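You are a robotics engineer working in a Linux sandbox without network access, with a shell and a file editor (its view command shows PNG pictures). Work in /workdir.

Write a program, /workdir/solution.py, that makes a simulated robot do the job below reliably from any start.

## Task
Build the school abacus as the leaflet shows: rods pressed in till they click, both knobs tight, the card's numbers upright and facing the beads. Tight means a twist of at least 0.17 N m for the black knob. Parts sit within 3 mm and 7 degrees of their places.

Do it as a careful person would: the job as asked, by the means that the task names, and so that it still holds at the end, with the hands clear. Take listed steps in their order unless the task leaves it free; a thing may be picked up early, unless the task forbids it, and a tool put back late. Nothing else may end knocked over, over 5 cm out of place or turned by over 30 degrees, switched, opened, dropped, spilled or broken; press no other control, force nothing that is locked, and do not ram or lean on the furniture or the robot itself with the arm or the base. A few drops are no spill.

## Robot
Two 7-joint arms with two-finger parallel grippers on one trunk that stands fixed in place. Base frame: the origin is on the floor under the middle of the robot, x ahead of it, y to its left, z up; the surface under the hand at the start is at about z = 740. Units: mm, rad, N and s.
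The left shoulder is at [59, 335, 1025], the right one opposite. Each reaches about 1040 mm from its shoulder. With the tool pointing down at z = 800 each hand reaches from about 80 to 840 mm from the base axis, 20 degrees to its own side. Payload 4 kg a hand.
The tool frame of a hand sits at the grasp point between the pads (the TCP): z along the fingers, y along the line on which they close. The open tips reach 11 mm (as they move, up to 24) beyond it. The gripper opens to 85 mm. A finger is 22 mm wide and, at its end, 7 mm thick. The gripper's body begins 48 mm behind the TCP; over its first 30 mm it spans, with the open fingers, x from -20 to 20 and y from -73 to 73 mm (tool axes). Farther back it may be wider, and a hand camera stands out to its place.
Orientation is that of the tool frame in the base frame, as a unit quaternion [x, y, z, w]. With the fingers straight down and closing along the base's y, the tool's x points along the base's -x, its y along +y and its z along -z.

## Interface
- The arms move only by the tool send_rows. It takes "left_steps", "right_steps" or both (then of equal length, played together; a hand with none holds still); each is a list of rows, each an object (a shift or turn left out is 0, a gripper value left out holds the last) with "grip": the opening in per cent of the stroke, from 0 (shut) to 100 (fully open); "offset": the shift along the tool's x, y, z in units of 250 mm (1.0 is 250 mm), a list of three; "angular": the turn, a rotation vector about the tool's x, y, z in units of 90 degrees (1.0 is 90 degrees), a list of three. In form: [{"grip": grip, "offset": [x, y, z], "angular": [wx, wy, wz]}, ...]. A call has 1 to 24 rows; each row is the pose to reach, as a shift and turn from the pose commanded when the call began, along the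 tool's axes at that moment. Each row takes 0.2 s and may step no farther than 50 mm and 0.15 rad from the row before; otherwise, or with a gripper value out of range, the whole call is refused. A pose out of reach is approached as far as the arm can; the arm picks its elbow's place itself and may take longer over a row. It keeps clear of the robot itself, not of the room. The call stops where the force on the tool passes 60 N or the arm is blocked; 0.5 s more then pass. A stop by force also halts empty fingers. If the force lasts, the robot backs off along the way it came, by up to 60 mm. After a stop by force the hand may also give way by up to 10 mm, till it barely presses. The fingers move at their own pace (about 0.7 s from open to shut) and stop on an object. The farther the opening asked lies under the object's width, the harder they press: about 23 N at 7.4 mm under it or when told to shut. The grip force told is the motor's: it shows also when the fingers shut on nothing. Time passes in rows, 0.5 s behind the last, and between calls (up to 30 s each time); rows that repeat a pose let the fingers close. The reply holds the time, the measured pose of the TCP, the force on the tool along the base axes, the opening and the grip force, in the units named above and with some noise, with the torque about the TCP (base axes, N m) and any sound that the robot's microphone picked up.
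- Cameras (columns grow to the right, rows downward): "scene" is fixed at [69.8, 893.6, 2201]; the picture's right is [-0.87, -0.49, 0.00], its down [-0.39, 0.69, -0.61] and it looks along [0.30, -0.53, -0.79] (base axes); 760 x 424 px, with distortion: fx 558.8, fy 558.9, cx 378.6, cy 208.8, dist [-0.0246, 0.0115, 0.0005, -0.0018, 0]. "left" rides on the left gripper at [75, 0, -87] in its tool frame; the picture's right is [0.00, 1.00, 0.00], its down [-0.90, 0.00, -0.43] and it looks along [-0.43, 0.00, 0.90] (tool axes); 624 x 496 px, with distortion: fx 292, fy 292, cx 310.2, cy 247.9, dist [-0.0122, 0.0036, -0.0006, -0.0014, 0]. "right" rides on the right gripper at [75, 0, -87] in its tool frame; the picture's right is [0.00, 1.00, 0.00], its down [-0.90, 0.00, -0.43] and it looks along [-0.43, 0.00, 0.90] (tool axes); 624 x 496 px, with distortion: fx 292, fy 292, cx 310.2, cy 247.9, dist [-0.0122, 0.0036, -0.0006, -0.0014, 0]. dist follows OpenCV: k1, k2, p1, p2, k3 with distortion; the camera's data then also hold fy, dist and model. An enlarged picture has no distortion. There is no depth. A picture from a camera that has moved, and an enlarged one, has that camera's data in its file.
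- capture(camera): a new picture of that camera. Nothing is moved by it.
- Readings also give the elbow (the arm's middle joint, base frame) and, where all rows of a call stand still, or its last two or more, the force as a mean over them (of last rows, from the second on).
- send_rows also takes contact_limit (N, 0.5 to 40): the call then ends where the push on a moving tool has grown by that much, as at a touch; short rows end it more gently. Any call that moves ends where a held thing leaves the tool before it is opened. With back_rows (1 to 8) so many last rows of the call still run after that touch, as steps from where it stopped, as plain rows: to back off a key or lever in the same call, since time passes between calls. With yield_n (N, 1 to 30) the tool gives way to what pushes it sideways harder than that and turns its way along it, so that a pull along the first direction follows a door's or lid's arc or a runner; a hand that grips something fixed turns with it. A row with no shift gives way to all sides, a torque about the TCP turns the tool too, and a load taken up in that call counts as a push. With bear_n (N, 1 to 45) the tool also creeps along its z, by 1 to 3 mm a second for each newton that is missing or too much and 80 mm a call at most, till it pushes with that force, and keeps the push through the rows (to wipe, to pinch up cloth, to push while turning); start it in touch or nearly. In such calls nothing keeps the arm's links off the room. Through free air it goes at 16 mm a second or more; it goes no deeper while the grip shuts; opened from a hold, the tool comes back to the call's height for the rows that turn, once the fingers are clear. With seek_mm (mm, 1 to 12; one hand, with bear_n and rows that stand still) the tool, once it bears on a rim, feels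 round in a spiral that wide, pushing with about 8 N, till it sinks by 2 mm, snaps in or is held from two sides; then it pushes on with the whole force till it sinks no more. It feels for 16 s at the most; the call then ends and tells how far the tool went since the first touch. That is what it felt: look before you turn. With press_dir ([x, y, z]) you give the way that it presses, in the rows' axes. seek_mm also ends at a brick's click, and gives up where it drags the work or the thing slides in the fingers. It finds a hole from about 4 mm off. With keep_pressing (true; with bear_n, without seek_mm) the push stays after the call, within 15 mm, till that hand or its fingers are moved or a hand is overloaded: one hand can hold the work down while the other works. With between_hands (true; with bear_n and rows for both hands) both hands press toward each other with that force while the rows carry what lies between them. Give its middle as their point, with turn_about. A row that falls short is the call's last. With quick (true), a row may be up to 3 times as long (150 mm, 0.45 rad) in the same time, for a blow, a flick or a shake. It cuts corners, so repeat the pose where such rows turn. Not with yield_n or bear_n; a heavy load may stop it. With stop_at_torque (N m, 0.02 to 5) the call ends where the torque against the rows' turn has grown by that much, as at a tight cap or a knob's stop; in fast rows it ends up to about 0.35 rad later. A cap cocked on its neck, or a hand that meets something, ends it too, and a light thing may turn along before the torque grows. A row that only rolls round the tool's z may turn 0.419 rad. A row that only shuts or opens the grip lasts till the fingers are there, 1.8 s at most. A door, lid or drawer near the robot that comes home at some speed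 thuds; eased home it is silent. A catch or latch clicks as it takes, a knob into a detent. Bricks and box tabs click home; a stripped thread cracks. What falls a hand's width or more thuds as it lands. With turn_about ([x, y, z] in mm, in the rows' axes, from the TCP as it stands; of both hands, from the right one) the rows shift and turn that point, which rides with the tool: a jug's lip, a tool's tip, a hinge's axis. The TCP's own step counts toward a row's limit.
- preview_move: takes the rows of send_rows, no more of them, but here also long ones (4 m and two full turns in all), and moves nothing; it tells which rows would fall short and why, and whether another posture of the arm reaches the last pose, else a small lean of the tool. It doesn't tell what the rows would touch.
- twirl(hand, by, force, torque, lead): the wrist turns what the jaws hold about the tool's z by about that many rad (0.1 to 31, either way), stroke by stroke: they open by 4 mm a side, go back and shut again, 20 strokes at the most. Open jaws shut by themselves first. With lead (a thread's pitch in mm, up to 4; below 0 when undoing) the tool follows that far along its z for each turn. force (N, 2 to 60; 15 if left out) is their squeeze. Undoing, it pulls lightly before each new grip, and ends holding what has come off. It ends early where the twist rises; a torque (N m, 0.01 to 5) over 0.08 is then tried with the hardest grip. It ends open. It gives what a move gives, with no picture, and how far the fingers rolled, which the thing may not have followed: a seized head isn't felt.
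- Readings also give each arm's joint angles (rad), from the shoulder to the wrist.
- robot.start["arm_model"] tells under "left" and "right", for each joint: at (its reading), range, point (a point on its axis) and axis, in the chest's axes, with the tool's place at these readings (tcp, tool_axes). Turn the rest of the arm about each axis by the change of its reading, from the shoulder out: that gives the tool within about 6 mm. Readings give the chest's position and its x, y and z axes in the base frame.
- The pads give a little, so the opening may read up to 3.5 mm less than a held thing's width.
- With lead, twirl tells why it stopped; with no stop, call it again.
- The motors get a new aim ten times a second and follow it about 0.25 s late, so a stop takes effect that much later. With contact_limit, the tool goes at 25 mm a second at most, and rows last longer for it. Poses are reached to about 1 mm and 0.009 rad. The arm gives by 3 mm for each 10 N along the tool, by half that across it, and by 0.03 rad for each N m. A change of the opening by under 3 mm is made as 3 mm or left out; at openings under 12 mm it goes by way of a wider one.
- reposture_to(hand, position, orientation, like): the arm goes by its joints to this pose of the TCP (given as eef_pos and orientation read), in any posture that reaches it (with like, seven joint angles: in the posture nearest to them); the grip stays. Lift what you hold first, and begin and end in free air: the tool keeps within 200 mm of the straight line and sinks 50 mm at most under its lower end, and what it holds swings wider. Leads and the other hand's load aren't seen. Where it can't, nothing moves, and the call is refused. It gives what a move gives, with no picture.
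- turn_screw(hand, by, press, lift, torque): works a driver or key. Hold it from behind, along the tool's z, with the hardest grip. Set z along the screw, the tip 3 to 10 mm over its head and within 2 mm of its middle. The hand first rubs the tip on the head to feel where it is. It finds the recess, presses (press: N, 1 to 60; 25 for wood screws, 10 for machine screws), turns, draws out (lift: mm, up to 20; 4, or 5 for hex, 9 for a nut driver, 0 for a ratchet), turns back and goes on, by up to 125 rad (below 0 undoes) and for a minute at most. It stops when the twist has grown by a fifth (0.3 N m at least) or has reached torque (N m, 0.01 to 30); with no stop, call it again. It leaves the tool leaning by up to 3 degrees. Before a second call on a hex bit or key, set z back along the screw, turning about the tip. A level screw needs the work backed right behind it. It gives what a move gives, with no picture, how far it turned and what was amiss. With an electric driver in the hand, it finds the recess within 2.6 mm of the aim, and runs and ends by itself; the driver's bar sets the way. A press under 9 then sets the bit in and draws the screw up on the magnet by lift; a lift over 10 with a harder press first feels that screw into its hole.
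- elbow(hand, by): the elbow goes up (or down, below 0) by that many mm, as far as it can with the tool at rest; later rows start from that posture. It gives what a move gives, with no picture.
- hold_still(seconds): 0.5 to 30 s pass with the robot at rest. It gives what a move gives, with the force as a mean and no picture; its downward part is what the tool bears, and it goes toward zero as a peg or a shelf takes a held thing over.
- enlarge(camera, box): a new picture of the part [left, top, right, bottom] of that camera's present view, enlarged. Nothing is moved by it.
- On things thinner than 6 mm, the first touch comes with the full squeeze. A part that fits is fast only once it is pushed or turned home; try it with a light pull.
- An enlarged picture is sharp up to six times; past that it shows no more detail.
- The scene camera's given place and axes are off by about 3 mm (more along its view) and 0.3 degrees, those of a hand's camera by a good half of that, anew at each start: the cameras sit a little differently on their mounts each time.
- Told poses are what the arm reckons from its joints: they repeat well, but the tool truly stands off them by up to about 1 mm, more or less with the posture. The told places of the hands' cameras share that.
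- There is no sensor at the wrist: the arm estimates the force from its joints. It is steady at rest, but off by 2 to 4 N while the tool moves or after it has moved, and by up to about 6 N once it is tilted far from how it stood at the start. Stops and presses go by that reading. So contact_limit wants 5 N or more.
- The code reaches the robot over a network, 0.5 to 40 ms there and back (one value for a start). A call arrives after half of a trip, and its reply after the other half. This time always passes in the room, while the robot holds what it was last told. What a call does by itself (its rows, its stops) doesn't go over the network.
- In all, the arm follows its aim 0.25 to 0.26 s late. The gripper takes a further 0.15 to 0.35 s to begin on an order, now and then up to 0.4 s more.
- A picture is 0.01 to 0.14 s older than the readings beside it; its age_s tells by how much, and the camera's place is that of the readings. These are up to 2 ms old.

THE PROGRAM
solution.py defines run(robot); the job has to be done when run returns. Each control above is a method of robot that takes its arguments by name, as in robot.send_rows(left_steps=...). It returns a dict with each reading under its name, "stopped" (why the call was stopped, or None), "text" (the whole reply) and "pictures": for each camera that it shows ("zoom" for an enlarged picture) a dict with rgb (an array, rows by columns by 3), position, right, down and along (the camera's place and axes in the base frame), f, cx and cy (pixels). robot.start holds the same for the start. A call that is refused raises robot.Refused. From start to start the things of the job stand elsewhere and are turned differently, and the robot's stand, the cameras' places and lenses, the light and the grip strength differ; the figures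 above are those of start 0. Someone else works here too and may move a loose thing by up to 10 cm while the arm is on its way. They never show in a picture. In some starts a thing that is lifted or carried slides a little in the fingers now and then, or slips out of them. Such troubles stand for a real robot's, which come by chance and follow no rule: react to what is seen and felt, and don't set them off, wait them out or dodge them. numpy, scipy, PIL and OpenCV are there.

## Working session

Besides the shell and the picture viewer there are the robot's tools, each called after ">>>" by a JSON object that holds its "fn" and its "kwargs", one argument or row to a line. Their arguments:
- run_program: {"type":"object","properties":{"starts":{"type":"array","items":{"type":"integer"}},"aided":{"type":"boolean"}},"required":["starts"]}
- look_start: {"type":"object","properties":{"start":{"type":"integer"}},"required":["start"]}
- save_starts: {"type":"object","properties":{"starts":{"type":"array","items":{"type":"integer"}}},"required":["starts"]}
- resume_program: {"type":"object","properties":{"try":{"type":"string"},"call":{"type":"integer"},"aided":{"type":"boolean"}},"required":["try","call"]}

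Start 0 reads:
time_s: 0.0
left_eef_pos: [500.0, 213.7, 1035.9]
left_orientation: [0.0, 1.0, 0.0, 0.001]
left_contact_force: [0.0, 0.0, 0.0]
left_moment: [0.0, 0.0, 0.0]
left_finger_gap: 85.2
left_grasp_force: 0.1
left_joint angles: [-0.108, 0.419, -0.555, 1.428, 0.222, 1.356, 2.686]
left_elbow: [226.0, 354.9, 1410.9]
right_eef_pos: [488.9, -238.2, 1001.1]
right_orientation: [0.0, 1.0, 0.0, 0.001]
right_contact_force: [0.0, 0.0, 0.0]
right_moment: [0.0, 0.0, 0.0]
right_finger_gap: 85.2
right_grasp_force: 0.0
right_joint angles: [-0.436, 0.541, -1.025, 1.557, 0.473, 1.309, 2.494]
right_elbow: [249.1, -426.9, 1388.0]
chest position: [0.1, -0.1, 1024.9]
chest axes: [[1.0, 0.0004, 0.0], [-0.0004, 1.0, 0.0], [0.0, 0.0, 1.0]]
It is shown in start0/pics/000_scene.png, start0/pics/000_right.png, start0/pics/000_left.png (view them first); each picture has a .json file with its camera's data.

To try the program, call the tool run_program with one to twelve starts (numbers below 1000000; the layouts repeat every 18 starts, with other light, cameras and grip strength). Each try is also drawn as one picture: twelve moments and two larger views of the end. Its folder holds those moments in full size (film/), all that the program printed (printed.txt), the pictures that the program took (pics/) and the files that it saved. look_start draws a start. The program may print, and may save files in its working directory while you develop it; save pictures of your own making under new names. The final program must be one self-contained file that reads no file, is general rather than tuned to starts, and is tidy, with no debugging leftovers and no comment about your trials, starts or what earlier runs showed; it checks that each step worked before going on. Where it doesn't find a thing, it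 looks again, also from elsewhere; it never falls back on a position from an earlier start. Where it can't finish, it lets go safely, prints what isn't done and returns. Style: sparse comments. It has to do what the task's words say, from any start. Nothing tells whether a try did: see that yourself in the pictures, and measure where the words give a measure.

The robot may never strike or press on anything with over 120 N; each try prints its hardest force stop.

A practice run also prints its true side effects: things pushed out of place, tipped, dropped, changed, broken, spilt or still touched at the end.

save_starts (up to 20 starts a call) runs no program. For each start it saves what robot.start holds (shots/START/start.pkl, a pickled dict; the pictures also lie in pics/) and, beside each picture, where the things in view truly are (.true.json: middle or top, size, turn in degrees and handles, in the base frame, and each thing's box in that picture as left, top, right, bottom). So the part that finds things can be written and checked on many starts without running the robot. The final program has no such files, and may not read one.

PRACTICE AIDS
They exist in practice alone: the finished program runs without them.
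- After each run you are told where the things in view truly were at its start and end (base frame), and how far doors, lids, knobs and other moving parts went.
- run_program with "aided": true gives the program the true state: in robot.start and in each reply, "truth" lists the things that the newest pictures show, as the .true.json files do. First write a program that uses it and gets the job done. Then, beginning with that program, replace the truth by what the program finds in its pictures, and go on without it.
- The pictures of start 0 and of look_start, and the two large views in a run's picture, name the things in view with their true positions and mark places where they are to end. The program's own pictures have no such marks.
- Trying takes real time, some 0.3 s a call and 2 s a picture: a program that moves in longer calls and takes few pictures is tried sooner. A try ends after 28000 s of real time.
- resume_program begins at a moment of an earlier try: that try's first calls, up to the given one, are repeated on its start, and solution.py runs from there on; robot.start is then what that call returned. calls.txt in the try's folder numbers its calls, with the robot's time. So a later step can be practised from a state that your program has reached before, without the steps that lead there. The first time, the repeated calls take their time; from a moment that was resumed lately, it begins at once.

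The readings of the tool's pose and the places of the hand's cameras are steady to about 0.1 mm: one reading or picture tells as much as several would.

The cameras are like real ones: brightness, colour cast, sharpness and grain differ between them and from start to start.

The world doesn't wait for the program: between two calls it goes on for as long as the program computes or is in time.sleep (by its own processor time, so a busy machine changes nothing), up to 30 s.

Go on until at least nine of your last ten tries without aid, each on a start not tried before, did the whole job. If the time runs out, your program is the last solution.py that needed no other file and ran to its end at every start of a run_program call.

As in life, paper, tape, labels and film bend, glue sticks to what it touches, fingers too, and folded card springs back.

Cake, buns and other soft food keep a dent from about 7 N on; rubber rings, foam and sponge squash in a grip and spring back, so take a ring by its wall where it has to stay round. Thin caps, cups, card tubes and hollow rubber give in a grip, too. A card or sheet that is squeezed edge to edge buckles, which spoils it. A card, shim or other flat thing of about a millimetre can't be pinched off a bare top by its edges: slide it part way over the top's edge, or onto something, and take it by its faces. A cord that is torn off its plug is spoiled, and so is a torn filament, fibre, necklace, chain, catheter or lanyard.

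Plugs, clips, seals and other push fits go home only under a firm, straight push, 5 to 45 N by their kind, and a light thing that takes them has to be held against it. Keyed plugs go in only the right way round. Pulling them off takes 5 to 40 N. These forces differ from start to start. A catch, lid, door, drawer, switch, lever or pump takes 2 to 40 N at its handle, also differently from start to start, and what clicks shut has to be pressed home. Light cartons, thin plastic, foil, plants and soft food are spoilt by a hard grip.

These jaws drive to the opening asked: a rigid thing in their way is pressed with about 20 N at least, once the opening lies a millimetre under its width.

```bash
cd /workdir; ls -laR . | head -50; cat start0/pics/*.json; nproc; free -g; python3 -c "import cv2, numpy, scipy; print(cv2.__version__, numpy.__version__, scipy.__version__)"
```

```text
.:
total 16
drwxr-xr-x  4 agent agent 4096 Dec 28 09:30 .
drwxr-xr-x 22 root  root  4096 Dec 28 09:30 ..
drwxr-xr-x  2 agent agent 4096 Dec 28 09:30 pics
drwxr-xr-x  3 agent agent 4096 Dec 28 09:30 start0

./pics:
total 8
drwxr-xr-x 2 agent agent 4096 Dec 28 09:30 .
drwxr-xr-x 4 agent agent 4096 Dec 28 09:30 ..

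./start0:
total 12
drwxr-xr-x 3 agent agent 4096 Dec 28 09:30 .
drwxr-xr-x 4 agent agent 4096 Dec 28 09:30 ..
drwxr-xr-x 2 agent agent 4096 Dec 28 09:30 pics

./start0/pics:
total 1148
drwxr-xr-x 2 agent agent   4096 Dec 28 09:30 .
drwxr-xr-x 3 agent agent   4096 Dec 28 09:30 ..
-rw-r--r-- 1 agent agent    274 Jan  1  1970 000_left.json
-rw-r--r-- 1 agent agent 348226 Jan  1  1970 000_left.png
-rw-r--r-- 1 agent agent    275 Jan  1  1970 000_right.json
-rw-r--r-- 1 agent agent 411429 Jan  1  1970 000_right.png
-rw-r--r-- 1 agent agent    275 Jan  1  1970 000_scene.json
-rw-r--r-- 1 agent agent 385910 Jan  1  1970 000_scene.png
{"position": [425.0, 213.0, 1123.6], "right": [0.0002, 1.0, -0.0008], "down": [0.9019, 0.0001, 0.4319], "along": [0.4319, -0.0008, -0.9019], "f": 292.0, "cx": 310.2, "cy": 247.9, "fy": 292.0, "dist": [-0.0122, 0.0036, -0.0006, -0.0014, 0], "model": "radial", "age_s": 0.042}{"position": [413.7, -238.5, 1088.9], "right": [0.0008, 1.0, 0.0002], "down": [0.9015, -0.0008, 0.4328], "along": [0.4328, -0.0002, -0.9015], "f": 292.0, "cx": 310.2, "cy": 247.9, "fy": 292.0, "dist": [-0.0122, 0.0036, -0.0006, -0.0014, 0], "model": "radial", "age_s": 0.045}{"position": [69.8, 893.6, 2201.0], "right": [-0.8717, -0.4901, 0.0], "down": [-0.3894, 0.6925, -0.6073], "along": [0.2977, -0.5294, -0.7944], "f": 558.8, "cx": 378.6, "cy": 208.8, "fy": 558.9, "dist": [-0.0246, 0.0115, 0.0005, -0.0018, 0], "model": "radial", "age_s": 0.032}2
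               total        used        free      shared  buff/cache   available
Mem:               3           0           3           0           0           3
Swap:              0           0           0
4.12.0 2.3.5 1.16.1
```

View /workdir/start0/pics/000_scene.png

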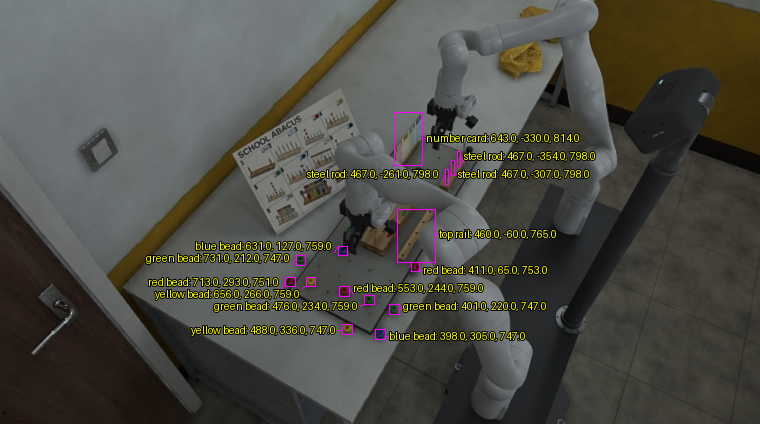

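View /workdir/start0/pics/000_right.png

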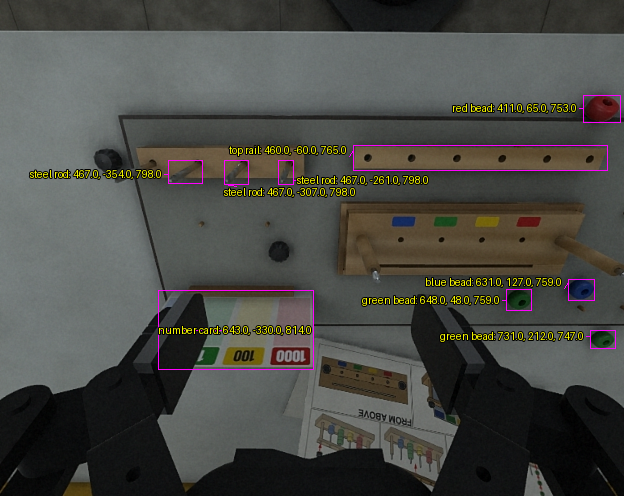

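View /workdir/start0/pics/000_left.png

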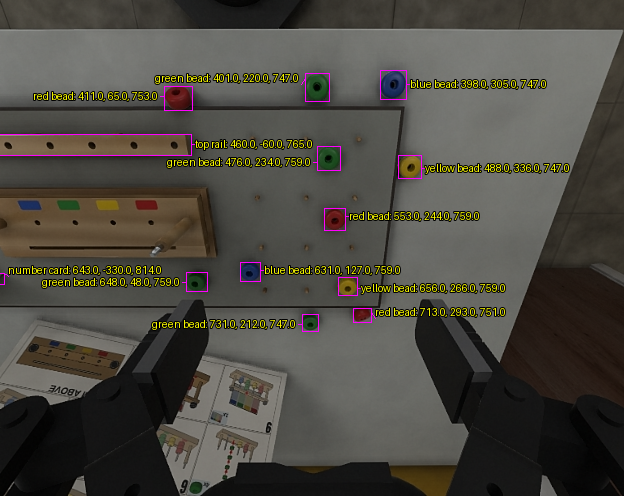

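>>> {"fn": "save_starts", "kwargs": {
  "starts": [0,1,2,3,4,5,6,7,8,9,10,11,12,13,14,15,16,17]
}}

```text
shots/0: start.pkl, pics/000_scene.true.json, pics/000_right.true.json, pics/000_left.true.json
shots/1: start.pkl, pics/000_scene.true.json, pics/000_right.true.json, pics/000_left.true.json
shots/2: start.pkl, pics/000_scene.true.json, pics/000_right.true.json, pics/000_left.true.json
shots/3: start.pkl, pics/000_scene.true.json, pics/000_right.true.json, pics/000_left.true.json
shots/4: start.pkl, pics/000_scene.true.json, pics/000_right.true.json, pics/000_left.true.json
shots/5: start.pkl, pics/000_scene.true.json, pics/000_right.true.json, pics/000_left.true.json
shots/6: start.pkl, pics/000_scene.true.json, pics/000_right.true.json, pics/000_left.true.json
shots/7: start.pkl, pics/000_scene.true.json, pics/000_right.true.json, pics/000_left.true.json
shots/8: start.pkl, pics/000_scene.true.json, pics/000_right.true.json, pics/000_left.true.json
shots/9: start.pkl, pics/000_scene.true.json, pics/000_right.true.json, pics/000_left.true.json
shots/10: start.pkl, pics/000_scene.true.json, pics/000_right.true.json, pics/000_left.true.json
shots/11: start.pkl, pics/000_scene.true.json, pics/000_right.true.json, pics/000_left.true.json
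shots/12: start.pkl, pics/000_scene.true.json, pics/000_right.true.json, pics/000_left.true.json
shots/13: start.pkl, pics/000_scene.true.json, pics/000_right.true.json, pics/000_left.true.json
shots/14: start.pkl, pics/000_scene.true.json, pics/000_right.true.json, pics/000_left.true.json
shots/15: start.pkl, pics/000_scene.true.json, pics/000_right.true.json, pics/000_left.true.json
shots/16: start.pkl, pics/000_scene.true.json, pics/000_right.true.json, pics/000_left.true.json
shots/17: start.pkl, pics/000_scene.true.json, pics/000_right.true.json, pics/000_left.true.json
```

```bash
cd /workdir; ls -R shots/0; cat shots/0/pics/*.true.json; python3 -c "
import pickle
s=pickle.load(open('shots/0/start.pkl','rb'))
for k,v in s.items():
    if k=='pictures':
        for c,p in v.items(): print(c,{a:(b.shape if a=='rgb' else b) for a,b in p.items()})
    else: print(k,v)
"
```

```text
shots/0:
pics
start.pkl

shots/0/pics:
000_left.json
000_left.png
000_left.true.json
000_right.json
000_right.png
000_right.true.json
000_scene.json
000_scene.png
000_scene.true.json
{"time_s": 0.0, "things": [{"name": "red bead", "centre": [553.0, 244.0, 759.0], "size": [28.0, 28.0, 14.0], "yaw": -9.0, "tilt": 0, "foot_top_z": [752.0, 766.0], "box": [324, 208, 345, 230]}, {"name": "red bead", "centre": [713.0, 293.0, 751.0], "size": [28.0, 28.0, 14.0], "yaw": 56.0, "tilt": 34, "foot_top_z": [736.0, 767.0], "box": [353, 308, 371, 322]}, {"name": "red bead", "centre": [411.0, 65.0, 753.0], "size": [28.0, 28.0, 14.0], "yaw": -75.0, "tilt": 51, "foot_top_z": [734.0, 771.0], "box": [164, 86, 192, 110]}, {"name": "yellow bead", "centre": [488.0, 336.0, 747.0], "size": [28.0, 28.0, 14.0], "yaw": 134.0, "tilt": 0, "foot_top_z": [740.0, 754.0], "box": [398, 155, 421, 178]}, {"name": "yellow bead",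 "centre": [656.0, 266.0, 759.0], "size": [28.0, 28.0, 14.0], "yaw": 162.0, "tilt": 0, "foot_top_z": [752.0, 766.0], "box": [338, 277, 357, 295]}, {"name": "green bead", "centre": [731.0, 212.0, 747.0], "size": [28.0, 28.0, 14.0], "yaw": 38.0, "tilt": 0, "foot_top_z": [740.0, 754.0], "box": [302, 314, 318, 331]}, {"name": "green bead", "centre": [401.0, 220.0, 747.0], "size": [28.0, 28.0, 14.0], "yaw": 69.0, "tilt": 0, "foot_top_z": [740.0, 754.0], "box": [305, 73, 329, 101]}, {"name": "green bead", "centre": [476.0, 234.0, 759.0], "size": [28.0, 28.0, 14.0], "yaw": 78.0, "tilt": 0, "foot_top_z": [752.0, 766.0], "box": [317, 146, 340, 170]}, {"name": "green bead", "centre": [648.0, 48.0, 759.0], "size": [28.0, 28.0, 14.0], "yaw": 95.0, "tilt": 0, "foot_top_z": [752.0, 766.0], "box": [186, 272, 207, 291]}, {"name": "blue bead", "centre": [398.0, 305.0, 747.0], "size": [28.0, 28.0, 14.0], "yaw": -116.0, "tilt": 0, "foot_top_z": [740.0, 754.0], "box": [380, 70, 406, 99]}, {"name": "blue bead", "centre": [631.0, 127.0, 759.0], "size": [28.0, 28.0, 14.0], "yaw": 88.0, "tilt": 0, "foot_top_z": [752.0, 766.0], "box": [240, 262, 260, 281]}, {"name": "top rail", "centre": [460.0, -60.0, 765.0], "size": [264.0, 22.0, 10.0], "yaw": -90.0, "tilt": 0, "foot_top_z": [760.0, 770.0], "box": [-10, 134, 191, 155]}, {"name": "number card", "centre": [643.0, -330.0, 814.0], "size": [190.0, 3.0, 125.0], "yaw": -90.0, "tilt": 3, "foot_top_z": [752.0, 877.0], "box": [-10, 273, 4, 284]}, {"name": "steel rod", "centre": [467.0, -261.0, 798.0], "size": [6.0, 6.0, 92.0], "yaw": -90.0, "tilt": 2, "foot_top_z": [752.0, 844.0]}, {"name": "steel rod", "centre": [467.0, -307.0, 798.0], "size": [6.0, 6.0, 92.0], "yaw": -90.0, "tilt": 2, "foot_top_z": [752.0, 844.0]}, {"name": "steel rod", "centre": [467.0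, -354.0, 798.0], "size": [6.0, 6.0, 92.0], "yaw": -90.0, "tilt": 2, "foot_top_z": [752.0, 844.0]}]}{"time_s": 0.0, "things": [{"name": "red bead", "centre": [553.0, 244.0, 759.0], "size": [28.0, 28.0, 14.0], "yaw": -9.0, "tilt": 0, "foot_top_z": [752.0, 766.0]}, {"name": "red bead", "centre": [713.0, 293.0, 751.0], "size": [28.0, 28.0, 14.0], "yaw": 56.0, "tilt": 34, "foot_top_z": [736.0, 767.0]}, {"name": "red bead", "centre": [411.0, 65.0, 753.0], "size": [28.0, 28.0, 14.0], "yaw": -75.0, "tilt": 51, "foot_top_z": [734.0, 771.0], "box": [583, 95, 620, 122]}, {"name": "yellow bead", "centre": [488.0, 336.0, 747.0], "size": [28.0, 28.0, 14.0], "yaw": 134.0, "tilt": 0, "foot_top_z": [740.0, 754.0]}, {"name": "yellow bead", "centre": [656.0, 266.0, 759.0], "size": [28.0, 28.0, 14.0], "yaw": 162.0, "tilt": 0, "foot_top_z": [752.0, 766.0]}, {"name": "green bead", "centre": [731.0, 212.0, 747.0], "size": [28.0, 28.0, 14.0], "yaw": 38.0, "tilt": 0, "foot_top_z": [740.0, 754.0], "box": [590, 330, 615, 348]}, {"name": "green bead", "centre": [401.0, 220.0, 747.0], "size": [28.0, 28.0, 14.0], "yaw": 69.0, "tilt": 0, "foot_top_z": [740.0, 754.0]}, {"name": "green bead", "centre": [476.0, 234.0, 759.0], "size": [28.0, 28.0, 14.0], "yaw": 78.0, "tilt": 0, "foot_top_z": [752.0, 766.0]}, {"name": "green bead", "centre": [648.0, 48.0, 759.0], "size": [28.0, 28.0, 14.0], "yaw": 95.0, "tilt": 0, "foot_top_z": [752.0, 766.0], "box": [506, 289, 531, 310]}, {"name": "blue bead", "centre": [398.0, 305.0, 747.0], "size": [28.0, 28.0, 14.0], "yaw": -116.0, "tilt": 0, "foot_top_z": [740.0, 754.0]}, {"name": "blue bead", "centre": [631.0, 127.0, 759.0], "size": [28.0, 28.0, 14.0], "yaw": 88.0, "tilt": 0, "foot_top_z": [752.0, 766.0], "box": [568, 279, 594, 300]}, {"name": "top rail", "centre":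 [460.0, -60.0, 765.0], "size": [264.0, 22.0, 10.0], "yaw": -90.0, "tilt": 0, "foot_top_z": [760.0, 770.0], "box": [353, 145, 607, 170]}, {"name": "number card", "centre": [643.0, -330.0, 814.0], "size": [190.0, 3.0, 125.0], "yaw": -90.0, "tilt": 3, "foot_top_z": [752.0, 877.0], "box": [158, 290, 313, 369]}, {"name": "steel rod", "centre": [467.0, -261.0, 798.0], "size": [6.0, 6.0, 92.0], "yaw": -90.0, "tilt": 2, "foot_top_z": [752.0, 844.0], "box": [278, 160, 293, 184]}, {"name": "steel rod", "centre": [467.0, -307.0, 798.0], "size": [6.0, 6.0, 92.0], "yaw": -90.0, "tilt": 2, "foot_top_z": [752.0, 844.0], "box": [224, 160, 248, 184]}, {"name": "steel rod", "centre": [467.0, -354.0, 798.0], "size": [6.0, 6.0, 92.0], "yaw": -90.0, "tilt": 2, "foot_top_z": [752.0, 844.0], "box": [168, 160, 202, 183]}]}{"time_s": 0.0, "things": [{"name": "red bead", "centre": [553.0, 244.0, 759.0], "size": [28.0, 28.0, 14.0], "yaw": -9.0, "tilt": 0, "foot_top_z": [752.0, 766.0], "box": [339, 286, 349, 296]}, {"name": "red bead", "centre": [713.0, 293.0, 751.0], "size": [28.0, 28.0, 14.0], "yaw": 56.0, "tilt": 34, "foot_top_z": [736.0, 767.0], "box": [285, 277, 295, 286]}, {"name": "red bead", "centre": [411.0, 65.0, 753.0], "size": [28.0, 28.0, 14.0], "yaw": -75.0, "tilt": 51, "foot_top_z": [734.0, 771.0], "box": [411, 262, 419, 271]}, {"name": "yellow bead", "centre": [488.0, 336.0, 747.0], "size": [28.0, 28.0, 14.0], "yaw": 134.0, "tilt": 0, "foot_top_z": [740.0, 754.0], "box": [342, 324, 352, 334]}, {"name": "yellow bead", "centre": [656.0, 266.0, 759.0], "size": [28.0, 28.0, 14.0], "yaw": 162.0, "tilt": 0, "foot_top_z": [752.0, 766.0], "box": [306, 277, 315, 286]}, {"name": "green bead", "centre": [731.0, 212.0, 747.0], "size": [28.0, 28.0, 14.0], "yaw": 38.0, "tilt": 0, "foot_top_z": [740.0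, 754.0], "box": [296, 255, 305, 265]}, {"name": "green bead", "centre": [401.0, 220.0, 747.0], "size": [28.0, 28.0, 14.0], "yaw": 69.0, "tilt": 0, "foot_top_z": [740.0, 754.0], "box": [389, 304, 399, 314]}, {"name": "green bead", "centre": [476.0, 234.0, 759.0], "size": [28.0, 28.0, 14.0], "yaw": 78.0, "tilt": 0, "foot_top_z": [752.0, 766.0], "box": [364, 295, 374, 304]}, {"name": "green bead", "centre": [648.0, 48.0, 759.0], "size": [28.0, 28.0, 14.0], "yaw": 95.0, "tilt": 0, "foot_top_z": [752.0, 766.0]}, {"name": "blue bead", "centre": [398.0, 305.0, 747.0], "size": [28.0, 28.0, 14.0], "yaw": -116.0, "tilt": 0, "foot_top_z": [740.0, 754.0], "box": [375, 329, 385, 339]}, {"name": "blue bead", "centre": [631.0, 127.0, 759.0], "size": [28.0, 28.0, 14.0], "yaw": 88.0, "tilt": 0, "foot_top_z": [752.0, 766.0], "box": [338, 246, 347, 255]}, {"name": "top rail", "centre": [460.0, -60.0, 765.0], "size": [264.0, 22.0, 10.0], "yaw": -90.0, "tilt": 0, "foot_top_z": [760.0, 770.0], "box": [397, 209, 435, 262]}, {"name": "number card", "centre": [643.0, -330.0, 814.0], "size": [190.0, 3.0, 125.0], "yaw": -90.0, "tilt": 3, "foot_top_z": [752.0, 877.0], "box": [394, 112, 422, 165]}, {"name": "steel rod", "centre": [467.0, -261.0, 798.0], "size": [6.0, 6.0, 92.0], "yaw": -90.0, "tilt": 2, "foot_top_z": [752.0, 844.0], "box": [445, 169, 448, 184]}, {"name": "steel rod", "centre": [467.0, -307.0, 798.0], "size": [6.0, 6.0, 92.0], "yaw": -90.0, "tilt": 2, "foot_top_z": [752.0, 844.0], "box": [451, 160, 454, 175]}, {"name": "steel rod", "centre": [467.0, -354.0, 798.0], "size": [6.0, 6.0, 92.0], "yaw": -90.0, "tilt": 2, "foot_top_z": [752.0, 844.0], "box": [457, 151, 460, 166]}]}stopped None
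text time_s: 0.0
left_eef_pos: [500.0, 213.7, 1035.9]
left_orientation: [0.0, 1.0, 0.0, 0.001]
left_contact_force: [0.0, 0.0, 0.0]
left_moment: [0.0, 0.0, 0.0]
left_finger_gap: 85.2
left_grasp_force: 0.1
left_joint angles: [-0.108, 0.419, -0.555, 1.428, 0.222, 1.356, 2.686]
left_elbow: [226.0, 354.9, 1410.9]
right_eef_pos: [488.9, -238.2, 1001.1]
right_orientation: [0.0, 1.0, 0.0, 0.001]
right_contact_force: [0.0, 0.0, 0.0]
right_moment: [0.0, 0.0, 0.0]
right_finger_gap: 85.2
right_grasp_force: 0.0
right_joint angles: [-0.436, 0.541, -1.025, 1.557, 0.473, 1.309, 2.494]
right_elbow: [249.1, -426.9, 1388.0]
chest position: [0.1, -0.1, 1024.9]
chest axes: [[1.0, 0.0004, 0.0], [-0.0004, 1.0, 0.0], [0.0, 0.0, 1.0]]
time_s 0.0
left_eef_pos [500.0, 213.7, 1035.9]
left_orientation [0.0, 1.0, 0.0, 0.001]
left_contact_force [0.0, 0.0, 0.0]
left_moment [0.0, 0.0, 0.0]
left_finger_gap 85.2
left_grasp_force 0.1
left_joint angles [-0.108, 0.419, -0.555, 1.428, 0.222, 1.356, 2.686]
left_elbow [226.0, 354.9, 1410.9]
right_eef_pos [488.9, -238.2, 1001.1]
right_orientation [0.0, 1.0, 0.0, 0.001]
right_contact_force [0.0, 0.0, 0.0]
right_moment [0.0, 0.0, 0.0]
right_finger_gap 85.2
right_grasp_force 0.0
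right_joint angles [-0.436, 0.541, -1.025, 1.557, 0.473, 1.309, 2.494]
right_elbow [249.1, -426.9, 1388.0]
chest position [0.1, -0.1, 1024.9]
chest axes [[1.0, 0.0004, 0.0], [-0.0004, 1.0, 0.0], [0.0, 0.0, 1.0]]
scene {'position': array([  69.8,  893.6, 2201. ]), 'right': array([-0.8717, -0.4901,  0.    ]), 'down': array([-0.3894,  0.6925, -0.6073]), 'along': array([ 0.2977, -0.5294, -0.7944]), 'f': 558.8, 'cx': 378.6, 'cy': 208.8, 'fy': 558.9, 'dist': array([-0.0246,  0.0115,  0.0005, -0.0018,  0.    ]), 'model': 'radial', 'age_s': 0.032, 'rgb': (424, 760, 3)}
right {'position': array([ 413.7, -238.5, 1088.9]), 'right': array([8.e-04, 1.e+00, 2.e-04]), 'down': array([ 9.015e-01, -8.000e-04,  4.328e-01]), 'along': array([ 4.328e-01, -2.000e-04, -9.015e-01]), 'f': 292.0, 'cx': 310.2, 'cy': 247.9, 'fy': 292.0, 'dist': array([-0.0122,  0.0036, -0.0006, -0.0014,  0.    ]), 'model': 'radial', 'age_s': 0.045, 'rgb': (496, 624, 3)}
left {'position': array([ 425. ,  213. , 1123.6]), 'right': array([ 2.e-04,  1.e+00, -8.e-04]), 'down': array([9.019e-01, 1.000e-04, 4.319e-01]), 'along': array([ 4.319e-01, -8.000e-04, -9.019e-01]), 'f': 292.0, 'cx': 310.2, 'cy': 247.9, 'fy': 292.0, 'dist': array([-0.0122,  0.0036, -0.0006, -0.0014,  0.    ]), 'model': 'radial', 'age_s': 0.042, 'rgb': (496, 624, 3)}
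arm_model {'left': {'at': [-0.10891, 0.4187, -0.55571, 1.4282, 0.22166, 1.35577, 2.68641], 'range': [[-3.05433, 3.05433], [-2.19911, 2.19911], [-3.05433, 3.05433], [0.03491, 2.53073], [-3.05433, 3.05433], [-2.04204, 2.04204], [-3.05433, 3.05433]], 'point': [[60.0, 330.0, -128.4], [59.4, 335.3, 0.0], [143.7, 351.0, 192.2], [226.3, 354.6, 385.8], [406.8, 259.4, 343.0], [499.7, 213.8, 320.5], [499.9, 213.6, 153.1]], 'axis': [[0.0, 0.0, -1.0], [-0.1088, 0.9941, 0.0], [0.4041, 0.0442, 0.9137], [0.3867, 0.8969, -0.2144], [0.878, -0.4292, -0.212], [0.4393, 0.8984, 0.0003], [0.0014, -0.0003, -1.0]], 'slides': [False, False, False, False, False, False, False], 'tcp': [500.1, 213.5, 11.0], 'tool_axes': [[-1.0, -0.0004, -0.0014], [-0.0004, 1.0, -0.0003], [0.0014, -0.0003, -1.0]]}, 'right': {'at': [-0.43581, 0.54158, -1.02364, 1.55701, 0.47386, 1.309, 2.49373], 'range': [[-3.05433, 3.05433], [-2.19911, 2.19911], [-3.05433, 3.05433], [0.03491, 2.53073], [-3.05433, 3.05433], [-2.04204, 2.04204], [-3.05433, 3.05433]], 'point': [[60.0, -330.0, -128.4], [57.7, -334.9, 0.0], [153.3, -386.4, 180.3], [248.8, -427.2, 363.4], [406.7, -300.7, 312.8], [488.2, -238.8, 285.6], [488.6, -238.6, 118.2]], 'axis': [[0.0, 0.0, 1.0], [0.4221, 0.9065, 0.0], [-0.4673, 0.2176, -0.8569], [-0.4439, 0.7805, 0.4402], [-0.771, -0.583, 0.2563], [-0.6034, 0.7975, -0.001], [-0.0026, -0.0008, 1.0]], 'slides': [False, False, False, False, False, False, False], 'tcp': [488.9, -238.5, -23.9], 'tool_axes': [[-1.0, 0.0002, -0.0026], [0.0002, 1.0, 0.0008], [0.0026, 0.0008, -1.0]]}}
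```

```bash
cd /workdir; mkdir -p tmp; python3 -c "
import pickle, numpy as np, cv2
for g in range(3):
  rows=[]
  for i in range(g*6,g*6+6):
    s=pickle.load(open(f'shots/{i}/start.pkl','rb'))
    im=s['scene'] if 'scene' in s else s['pictures']['scene']
    a=im['rgb'].copy(); cv2.putText(a,str(i),(10,30),0,1,(255,255,0),2)
    rows.append(a)
    print(i, s['left_eef_pos'], s['right_eef_pos'], s['chest position'], im['position'], a.shape)
  cv2.imwrite(f'tmp/scenes{g}.png', np.vstack([np.hstack(rows[j:j+2]) for j in (0,2,4)])[:,:,::-1])
print(s.keys())
"
```

```text
0 [500.0, 213.7, 1035.9] [488.9, -238.2, 1001.1] [0.1, -0.1, 1024.9] [  69.8  893.6 2201. ] (424, 760, 3)
1 [448.7, 100.3, 1077.0] [416.4, -194.0, 1098.0] [0.0, -0.0, 1024.9] [ 467.  -725.8 1484.9] (424, 760, 3)
2 [481.9, 251.8, 1025.5] [452.1, -83.3, 1078.9] [-0.1, -0.0, 1024.8] [ 128.8 1109.8 1603.7] (424, 760, 3)
3 [507.7, 193.9, 1041.9] [495.8, -222.5, 1059.6] [0.0, -0.0, 1024.9] [ 281.8  953.5 1808.6] (424, 760, 3)
4 [473.1, 267.0, 1006.6] [534.7, -97.2, 1005.3] [-0.1, 0.2, 1024.9] [ -51.2  989.6 1591.8] (424, 760, 3)
5 [492.3, 388.4, 1016.0] [441.8, -125.9, 1054.3] [-0.0, 0.0, 1024.7] [ 240.7  751.2 1530.3] (424, 760, 3)
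6 [434.8, 325.7, 1095.4] [374.5, -36.1, 1041.2] [-0.1, -0.2, 1024.7] [ 465.8 -566.4 1441.1] (424, 760, 3)
7 [487.1, 362.9, 998.5] [375.3, -25.2, 1053.5] [-0.0, 0.0, 1024.9] [-317.3 1252.2 1835.6] (424, 760, 3)
8 [529.6, 120.7, 1007.9] [415.9, -196.7, 1088.9] [-0.0, -0.1, 1024.8] [ 138.8 -797.7 1383.8] (424, 760, 3)
9 [502.8, 205.7, 1026.0] [394.3, -237.4, 1106.0] [0.0, -0.0, 1024.6] [ 379.2  606.9 1579.4] (424, 760, 3)
10 [501.8, 376.7, 1015.5] [456.2, -55.3, 1006.8] [0.3, -0.1, 1024.8] [ 260.1 -751.3 1161.1] (424, 760, 3)
11 [469.6, 273.9, 1034.4] [521.9, -150.8, 1003.4] [-0.1, -0.1, 1024.9] [ -76.9 1103.2 2150.6] (424, 760, 3)
12 [512.1, 361.8, 1026.3] [534.3, -101.9, 1013.2] [-0.1, -0.1, 1024.8] [-102.5 1057.9 2152.3] (424, 760, 3)
13 [445.2, 114.5, 1072.5] [501.4, -209.4, 1037.5] [-0.3, -0.0, 1024.9] [ 477.9  718.7 1500.1] (424, 760, 3)
14 [520.8, 345.7, 1042.3] [439.3, -137.0, 1085.1] [-0.1, 0.1, 1025.0] [ 199.9 -816.6 2212.2] (424, 760, 3)
15 [463.6, 283.3, 1082.8] [450.9, -90.5, 1041.5] [-0.1, 0.0, 1024.8] [ 521.6 -543.3 1521.9] (424, 760, 3)
16 [446.5, 108.4, 1054.3] [480.8, -254.1, 1055.1] [0.0, 0.0, 1024.9] [ 142.4  623.9 1431. ] (424, 760, 3)
17 [480.4, 254.4, 1014.6] [438.1, -140.8, 1051.3] [-0.1, 0.1, 1024.7] [  72.9 -991.3 1644.9] (424, 760, 3)
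dict_keys(['stopped', 'text', 'time_s', 'left_eef_pos', 'left_orientation', 'left_contact_force', 'left_moment', 'left_finger_gap', 'left_grasp_force', 'left_joint angles', 'left_elbow', 'right_eef_pos', 'right_orientation', 'right_contact_force', 'right_moment', 'right_finger_gap', 'right_grasp_force', 'right_joint angles', 'right_elbow', 'chest position', 'chest axes', 'pictures', 'arm_model'])
```

View /workdir/tmp/scenes0.png

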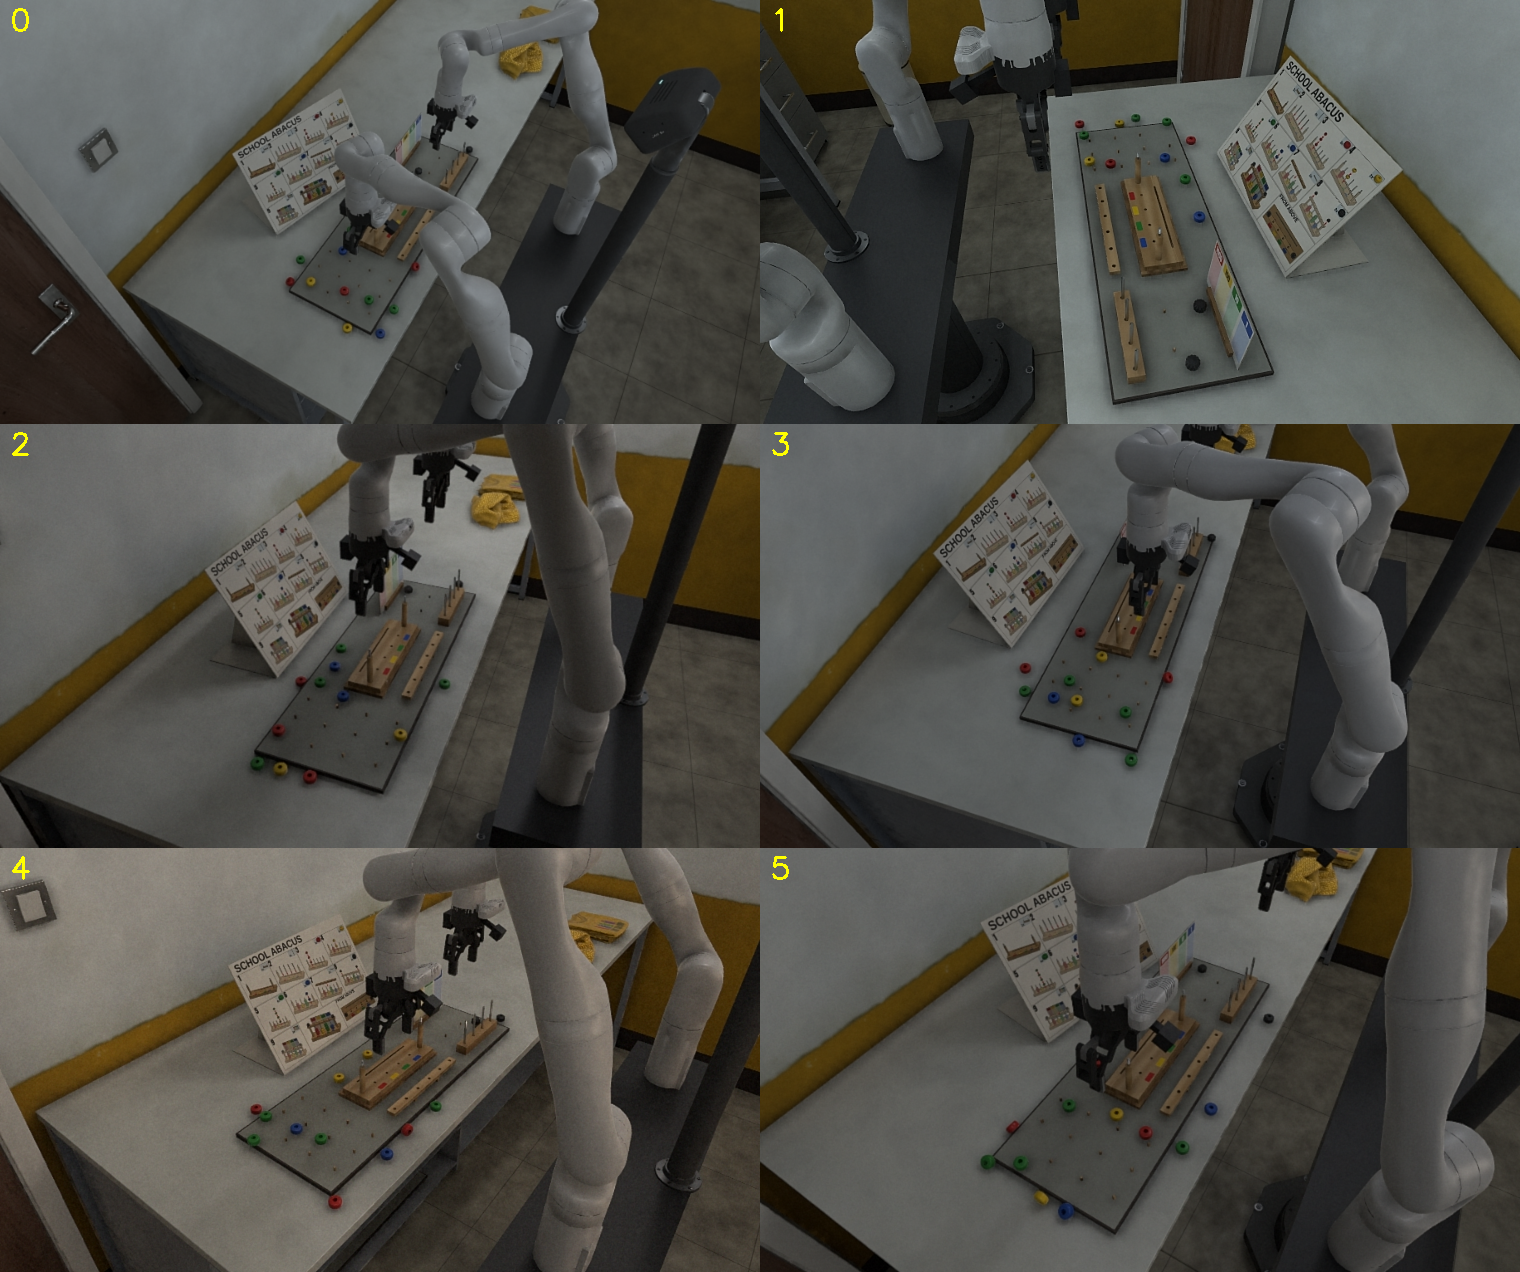

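View /workdir/tmp/scenes1.png

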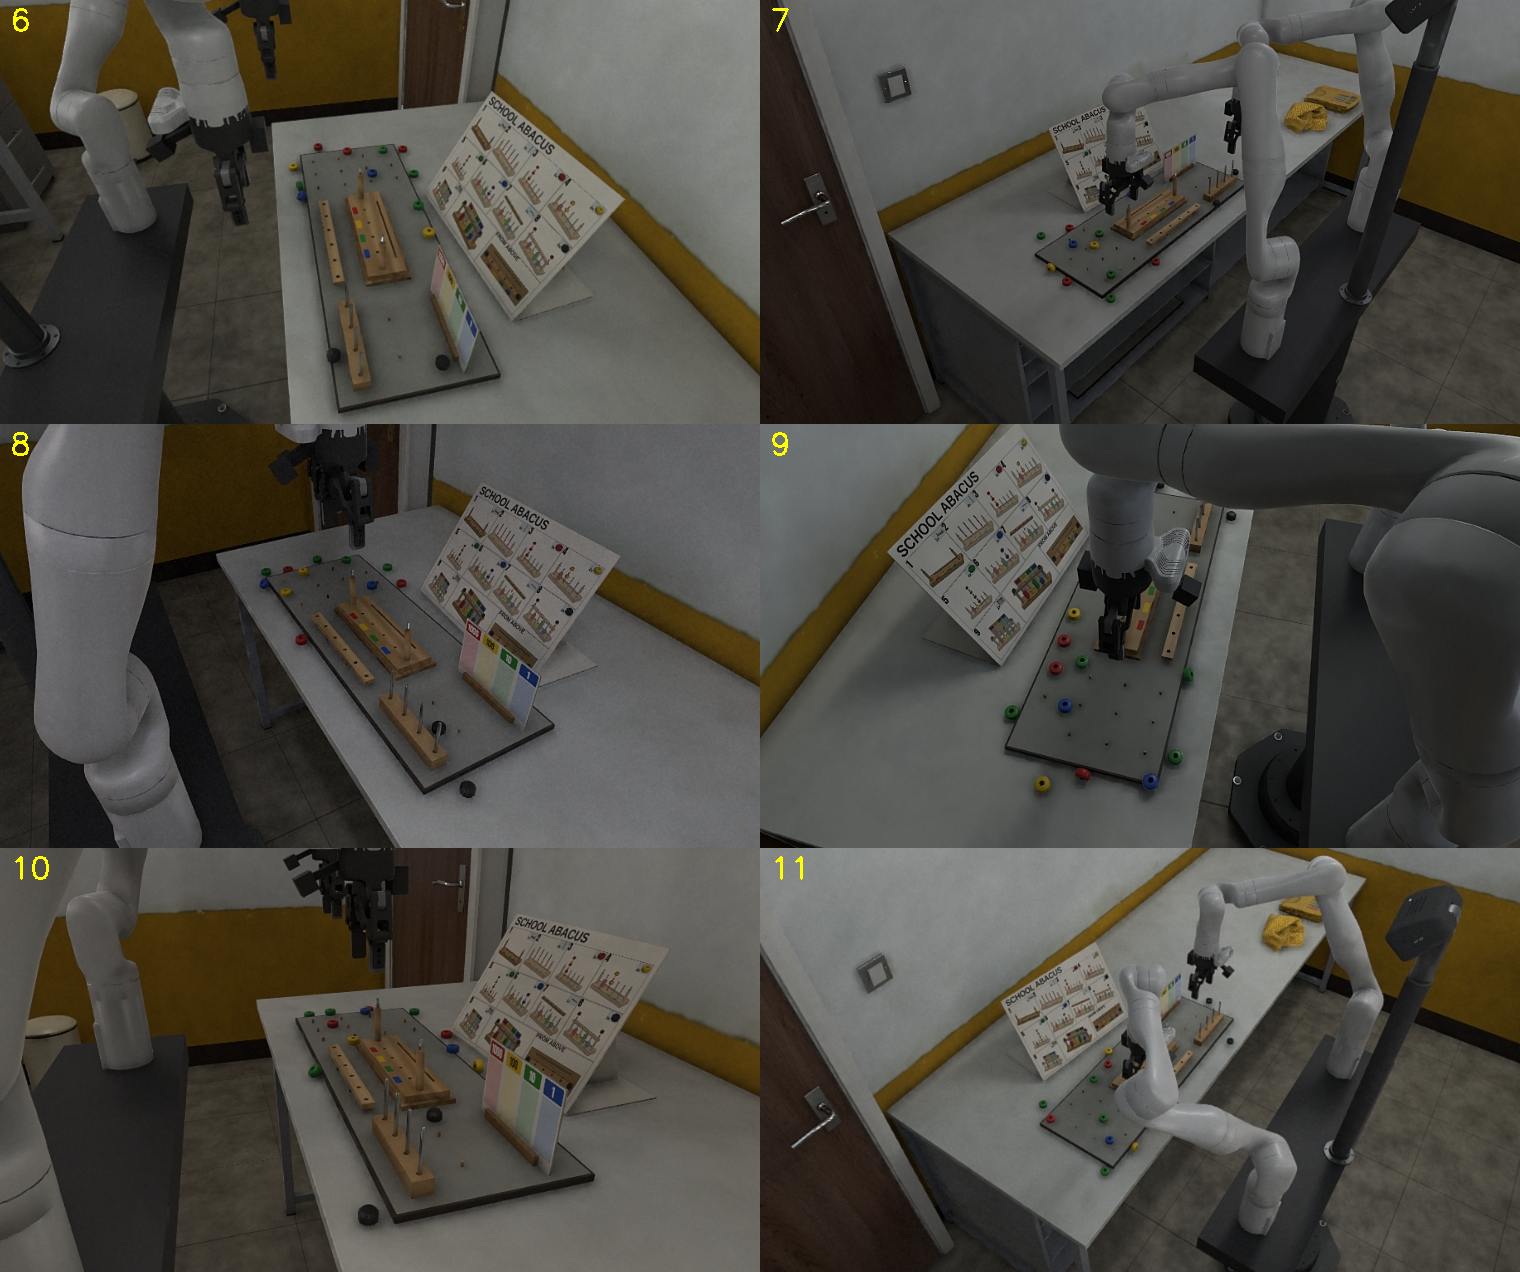

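```bash
cd /workdir; cat > solution.py <<'EOF'
import numpy as np, cv2
from scipy.spatial.transform import Rotation as Rot
def save(name, pic):
    cv2.imwrite(name+'.png', pic['rgb'][:,:,::-1])
def run(robot):
    r = robot.enlarge(camera='scene', box=[420,80,630,330])
    print(r['text']); print({k:(v.shape if k=='rgb' else v) for k,v in r['pictures']['zoom'].items()})
    # move right hand to look at leaflet
    def go(hand, pos, R, r):
        p0=np.array(r[hand+'_eef_pos']); R0=Rot.from_quat(r[hand+'_orientation'])
        d=R0.inv().apply(np.array(pos)-p0); w=(R0.inv()*R).as_rotvec()
        n=int(max(np.linalg.norm(d)/40, np.linalg.norm(w)/0.12,1))+1
        rows=[{'offset':list(d*(i+1)/n/250),'angular':list(w*(i+1)/n/(np.pi/2))} for i in range(n)]
        return robot.send_rows(**{hand+'_steps':rows})
    r=robot.start
    down=Rot.from_quat([0,1,0,0])
    r=go('right',[600,-20,1080],Rot.from_euler('y',-25,degrees=True)*down,r)
    print(r['text'], r.keys())
    r=robot.capture(camera='right')
    for b in ([0,0,624,496],[100,100,320,280],[300,100,520,280],[100,250,320,430],[300,250,520,430]):
        robot.enlarge(camera='right', box=b)
EOF
```

```text
(no output)
```

>>> {"fn": "run_program", "kwargs": {
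  "starts": [6],
  "aided": true
}}

```text
start 6: the program ran to its end; ended at 2 s after 8 calls; force stops 0; side effects: none; picture: runs/002_start6/film.png
truly, at the start (base frame, mm): red bead middle [606.0, 497.0, 759.0], turned 81.0 degrees; red bead middle [771.0, 492.0, 747.0], turned -155.0 degrees; red bead middle [527.0, 558.0, 747.0], turned 63.0 degrees; yellow bead middle [448.0, 466.0, 747.0], turned 68.0 degrees; yellow bead middle [733.0, 117.0, 759.0], turned -175.0 degrees; green bead middle [768.0, 363.0, 747.0], turned -169.0 degrees; green bead middle [708.0, 481.0, 759.0], turned 11.0 degrees; green bead middle [737.0, 216.0, 759.0], turned -162.0 degrees; green bead middle [458.0, 367.0, 753.0], turned -77.0 degrees; blue bead middle [459.0, 325.0, 752.0], turned -40.0 degrees; blue bead middle [654.0, 374.0, 759.0], turned 96.0 degrees; top rail middle [510.0, 140.0, 765.0], turned -90.0 degrees; number card middle [693.0, -130.0, 814.0], turned -90.0 degrees; steel rod middle [516.0, -61.0, 798.0], turned -90.0 degrees; steel rod middle [516.0, -107.0, 798.0], turned -90.0 degrees; steel rod middle [516.0, -154.0, 798.0], turned -90.0 degrees
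truly, at the end (base frame, mm): red bead middle [606.0, 497.0, 759.0], turned 81.0 degrees; red bead middle [771.0, 492.0, 747.0], turned -155.0 degrees; red bead middle [527.0, 558.0, 747.0], turned 63.0 degrees; yellow bead middle [448.0, 466.0, 747.0], turned 68.0 degrees; yellow bead middle [733.0, 117.0, 759.0], turned -175.0 degrees; green bead middle [768.0, 363.0, 747.0], turned -169.0 degrees; green bead middle [708.0, 481.0, 759.0], turned 11.0 degrees; green bead middle [737.0, 216.0, 759.0], turned -162.0 degrees; green bead middle [458.0, 367.0, 753.0], turned -77.0 degrees; blue bead middle [459.0, 325.0, 752.0], turned -40.0 degrees; blue bead middle [654.0, 374.0, 759.0], turned 96.0 degrees; top rail middle [510.0, 140.0, 765.0], turned -90.0 degrees; number card middle [693.0, -130.0, 814.0], turned -90.0 degrees; steel rod middle [516.0, -61.0, 798.0], turned -90.0 degrees; steel rod middle [516.0, -107.0, 798.0], turned -90.0 degrees; steel rod middle [516.0, -154.0, 798.0], turned -90.0 degrees
1.67 times; it has an f, cx and cy of its own
{'position': array([ 465.8, -566.4, 1441.1]), 'right': array([ 0.9766, -0.2151,  0.    ]), 'down': array([-0.1382, -0.6273, -0.7664]), 'along': array([ 0.1649,  0.7485, -0.6423]), 'f': 725.4, 'cx': 133.0, 'cy': 217.3, 'age_s': 0.026, 'rgb': (422, 760, 3)}
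time_s: 2.0
left_eef_pos: [434.8, 325.7, 1095.4]
left_orientation: [-0.001, 1.0, 0.0, 0.001]
left_contact_force: [-0.1, -0.2, 0.2]
left_moment: [0.08, -0.03, 0.04]
left_finger_gap: 85.1
left_grasp_force: 0.0
left_joint angles: [-0.92, 0.607, -1.637, 1.511, 0.611, 1.656, 2.47]
left_elbow: [192.8, 523.9, 1373.9]
right_eef_pos: [600.0, -19.9, 1080.1]
right_orientation: [0.001, 0.976, -0.001, 0.216]
right_contact_force: [-0.1, -0.1, -2.1]
right_moment: [0.14, -0.18, -0.17]
right_finger_gap: 85.1
right_grasp_force: 0.1
right_joint angles: [0.648, 0.499, 0.002, 1.18, 0.288, 1.126, 2.412]
right_elbow: [223.9, -213.1, 1394.0]
right joints allow a turn about the tool's z of: [6.283, -0.698]
chest position: [-0.1, -0.2, 1024.7]
chest axes: [[1.0, 0.0, 0.0], [0.0, 1.0, 0.0], [0.0, 0.0, 1.0]] dict_keys(['stopped', 'text', 'time_s', 'left_eef_pos', 'left_orientation', 'left_contact_force', 'left_moment', 'left_finger_gap', 'left_grasp_force', 'left_joint angles', 'left_elbow', 'right_eef_pos', 'right_orientation', 'right_contact_force', 'right_moment', 'right_finger_gap', 'right_grasp_force', 'right_joint angles', 'right_elbow', "right joints allow a turn about the tool's z of", 'chest position', 'chest axes', 'truth', 'pictures'])
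```

```bash
cd /workdir; ls -R runs/002_start6; cat runs/002_start6/calls.txt
```

```text
runs/002_start6:
calls.txt
film
film.png
pics
printed.txt
solution.py

runs/002_start6/film:
00_0s.png
01_0s.png
02_0s.png
03_0s.png
04_0s.png
05_0s.png
06_2s.png
07_2s.png
08_2s.png
09_2s.png
10_2s.png
11_2s.png

runs/002_start6/pics:
000_left.json
000_left.png
000_right.json
000_right.png
000_scene.json
000_scene.png
001_zoom.json
001_zoom.png
003_right.json
003_right.png
004_zoom.json
004_zoom.png
005_zoom.json
005_zoom.png
006_zoom.json
006_zoom.png
007_zoom.json
007_zoom.png
008_zoom.json
008_zoom.png
1 0.1 s enlarge
2 2.0 s send_rows
3 2.0 s capture
4 2.1 s enlarge
5 2.1 s enlarge
6 2.1 s enlarge
7 2.2 s enlarge
8 2.2 s enlarge
```

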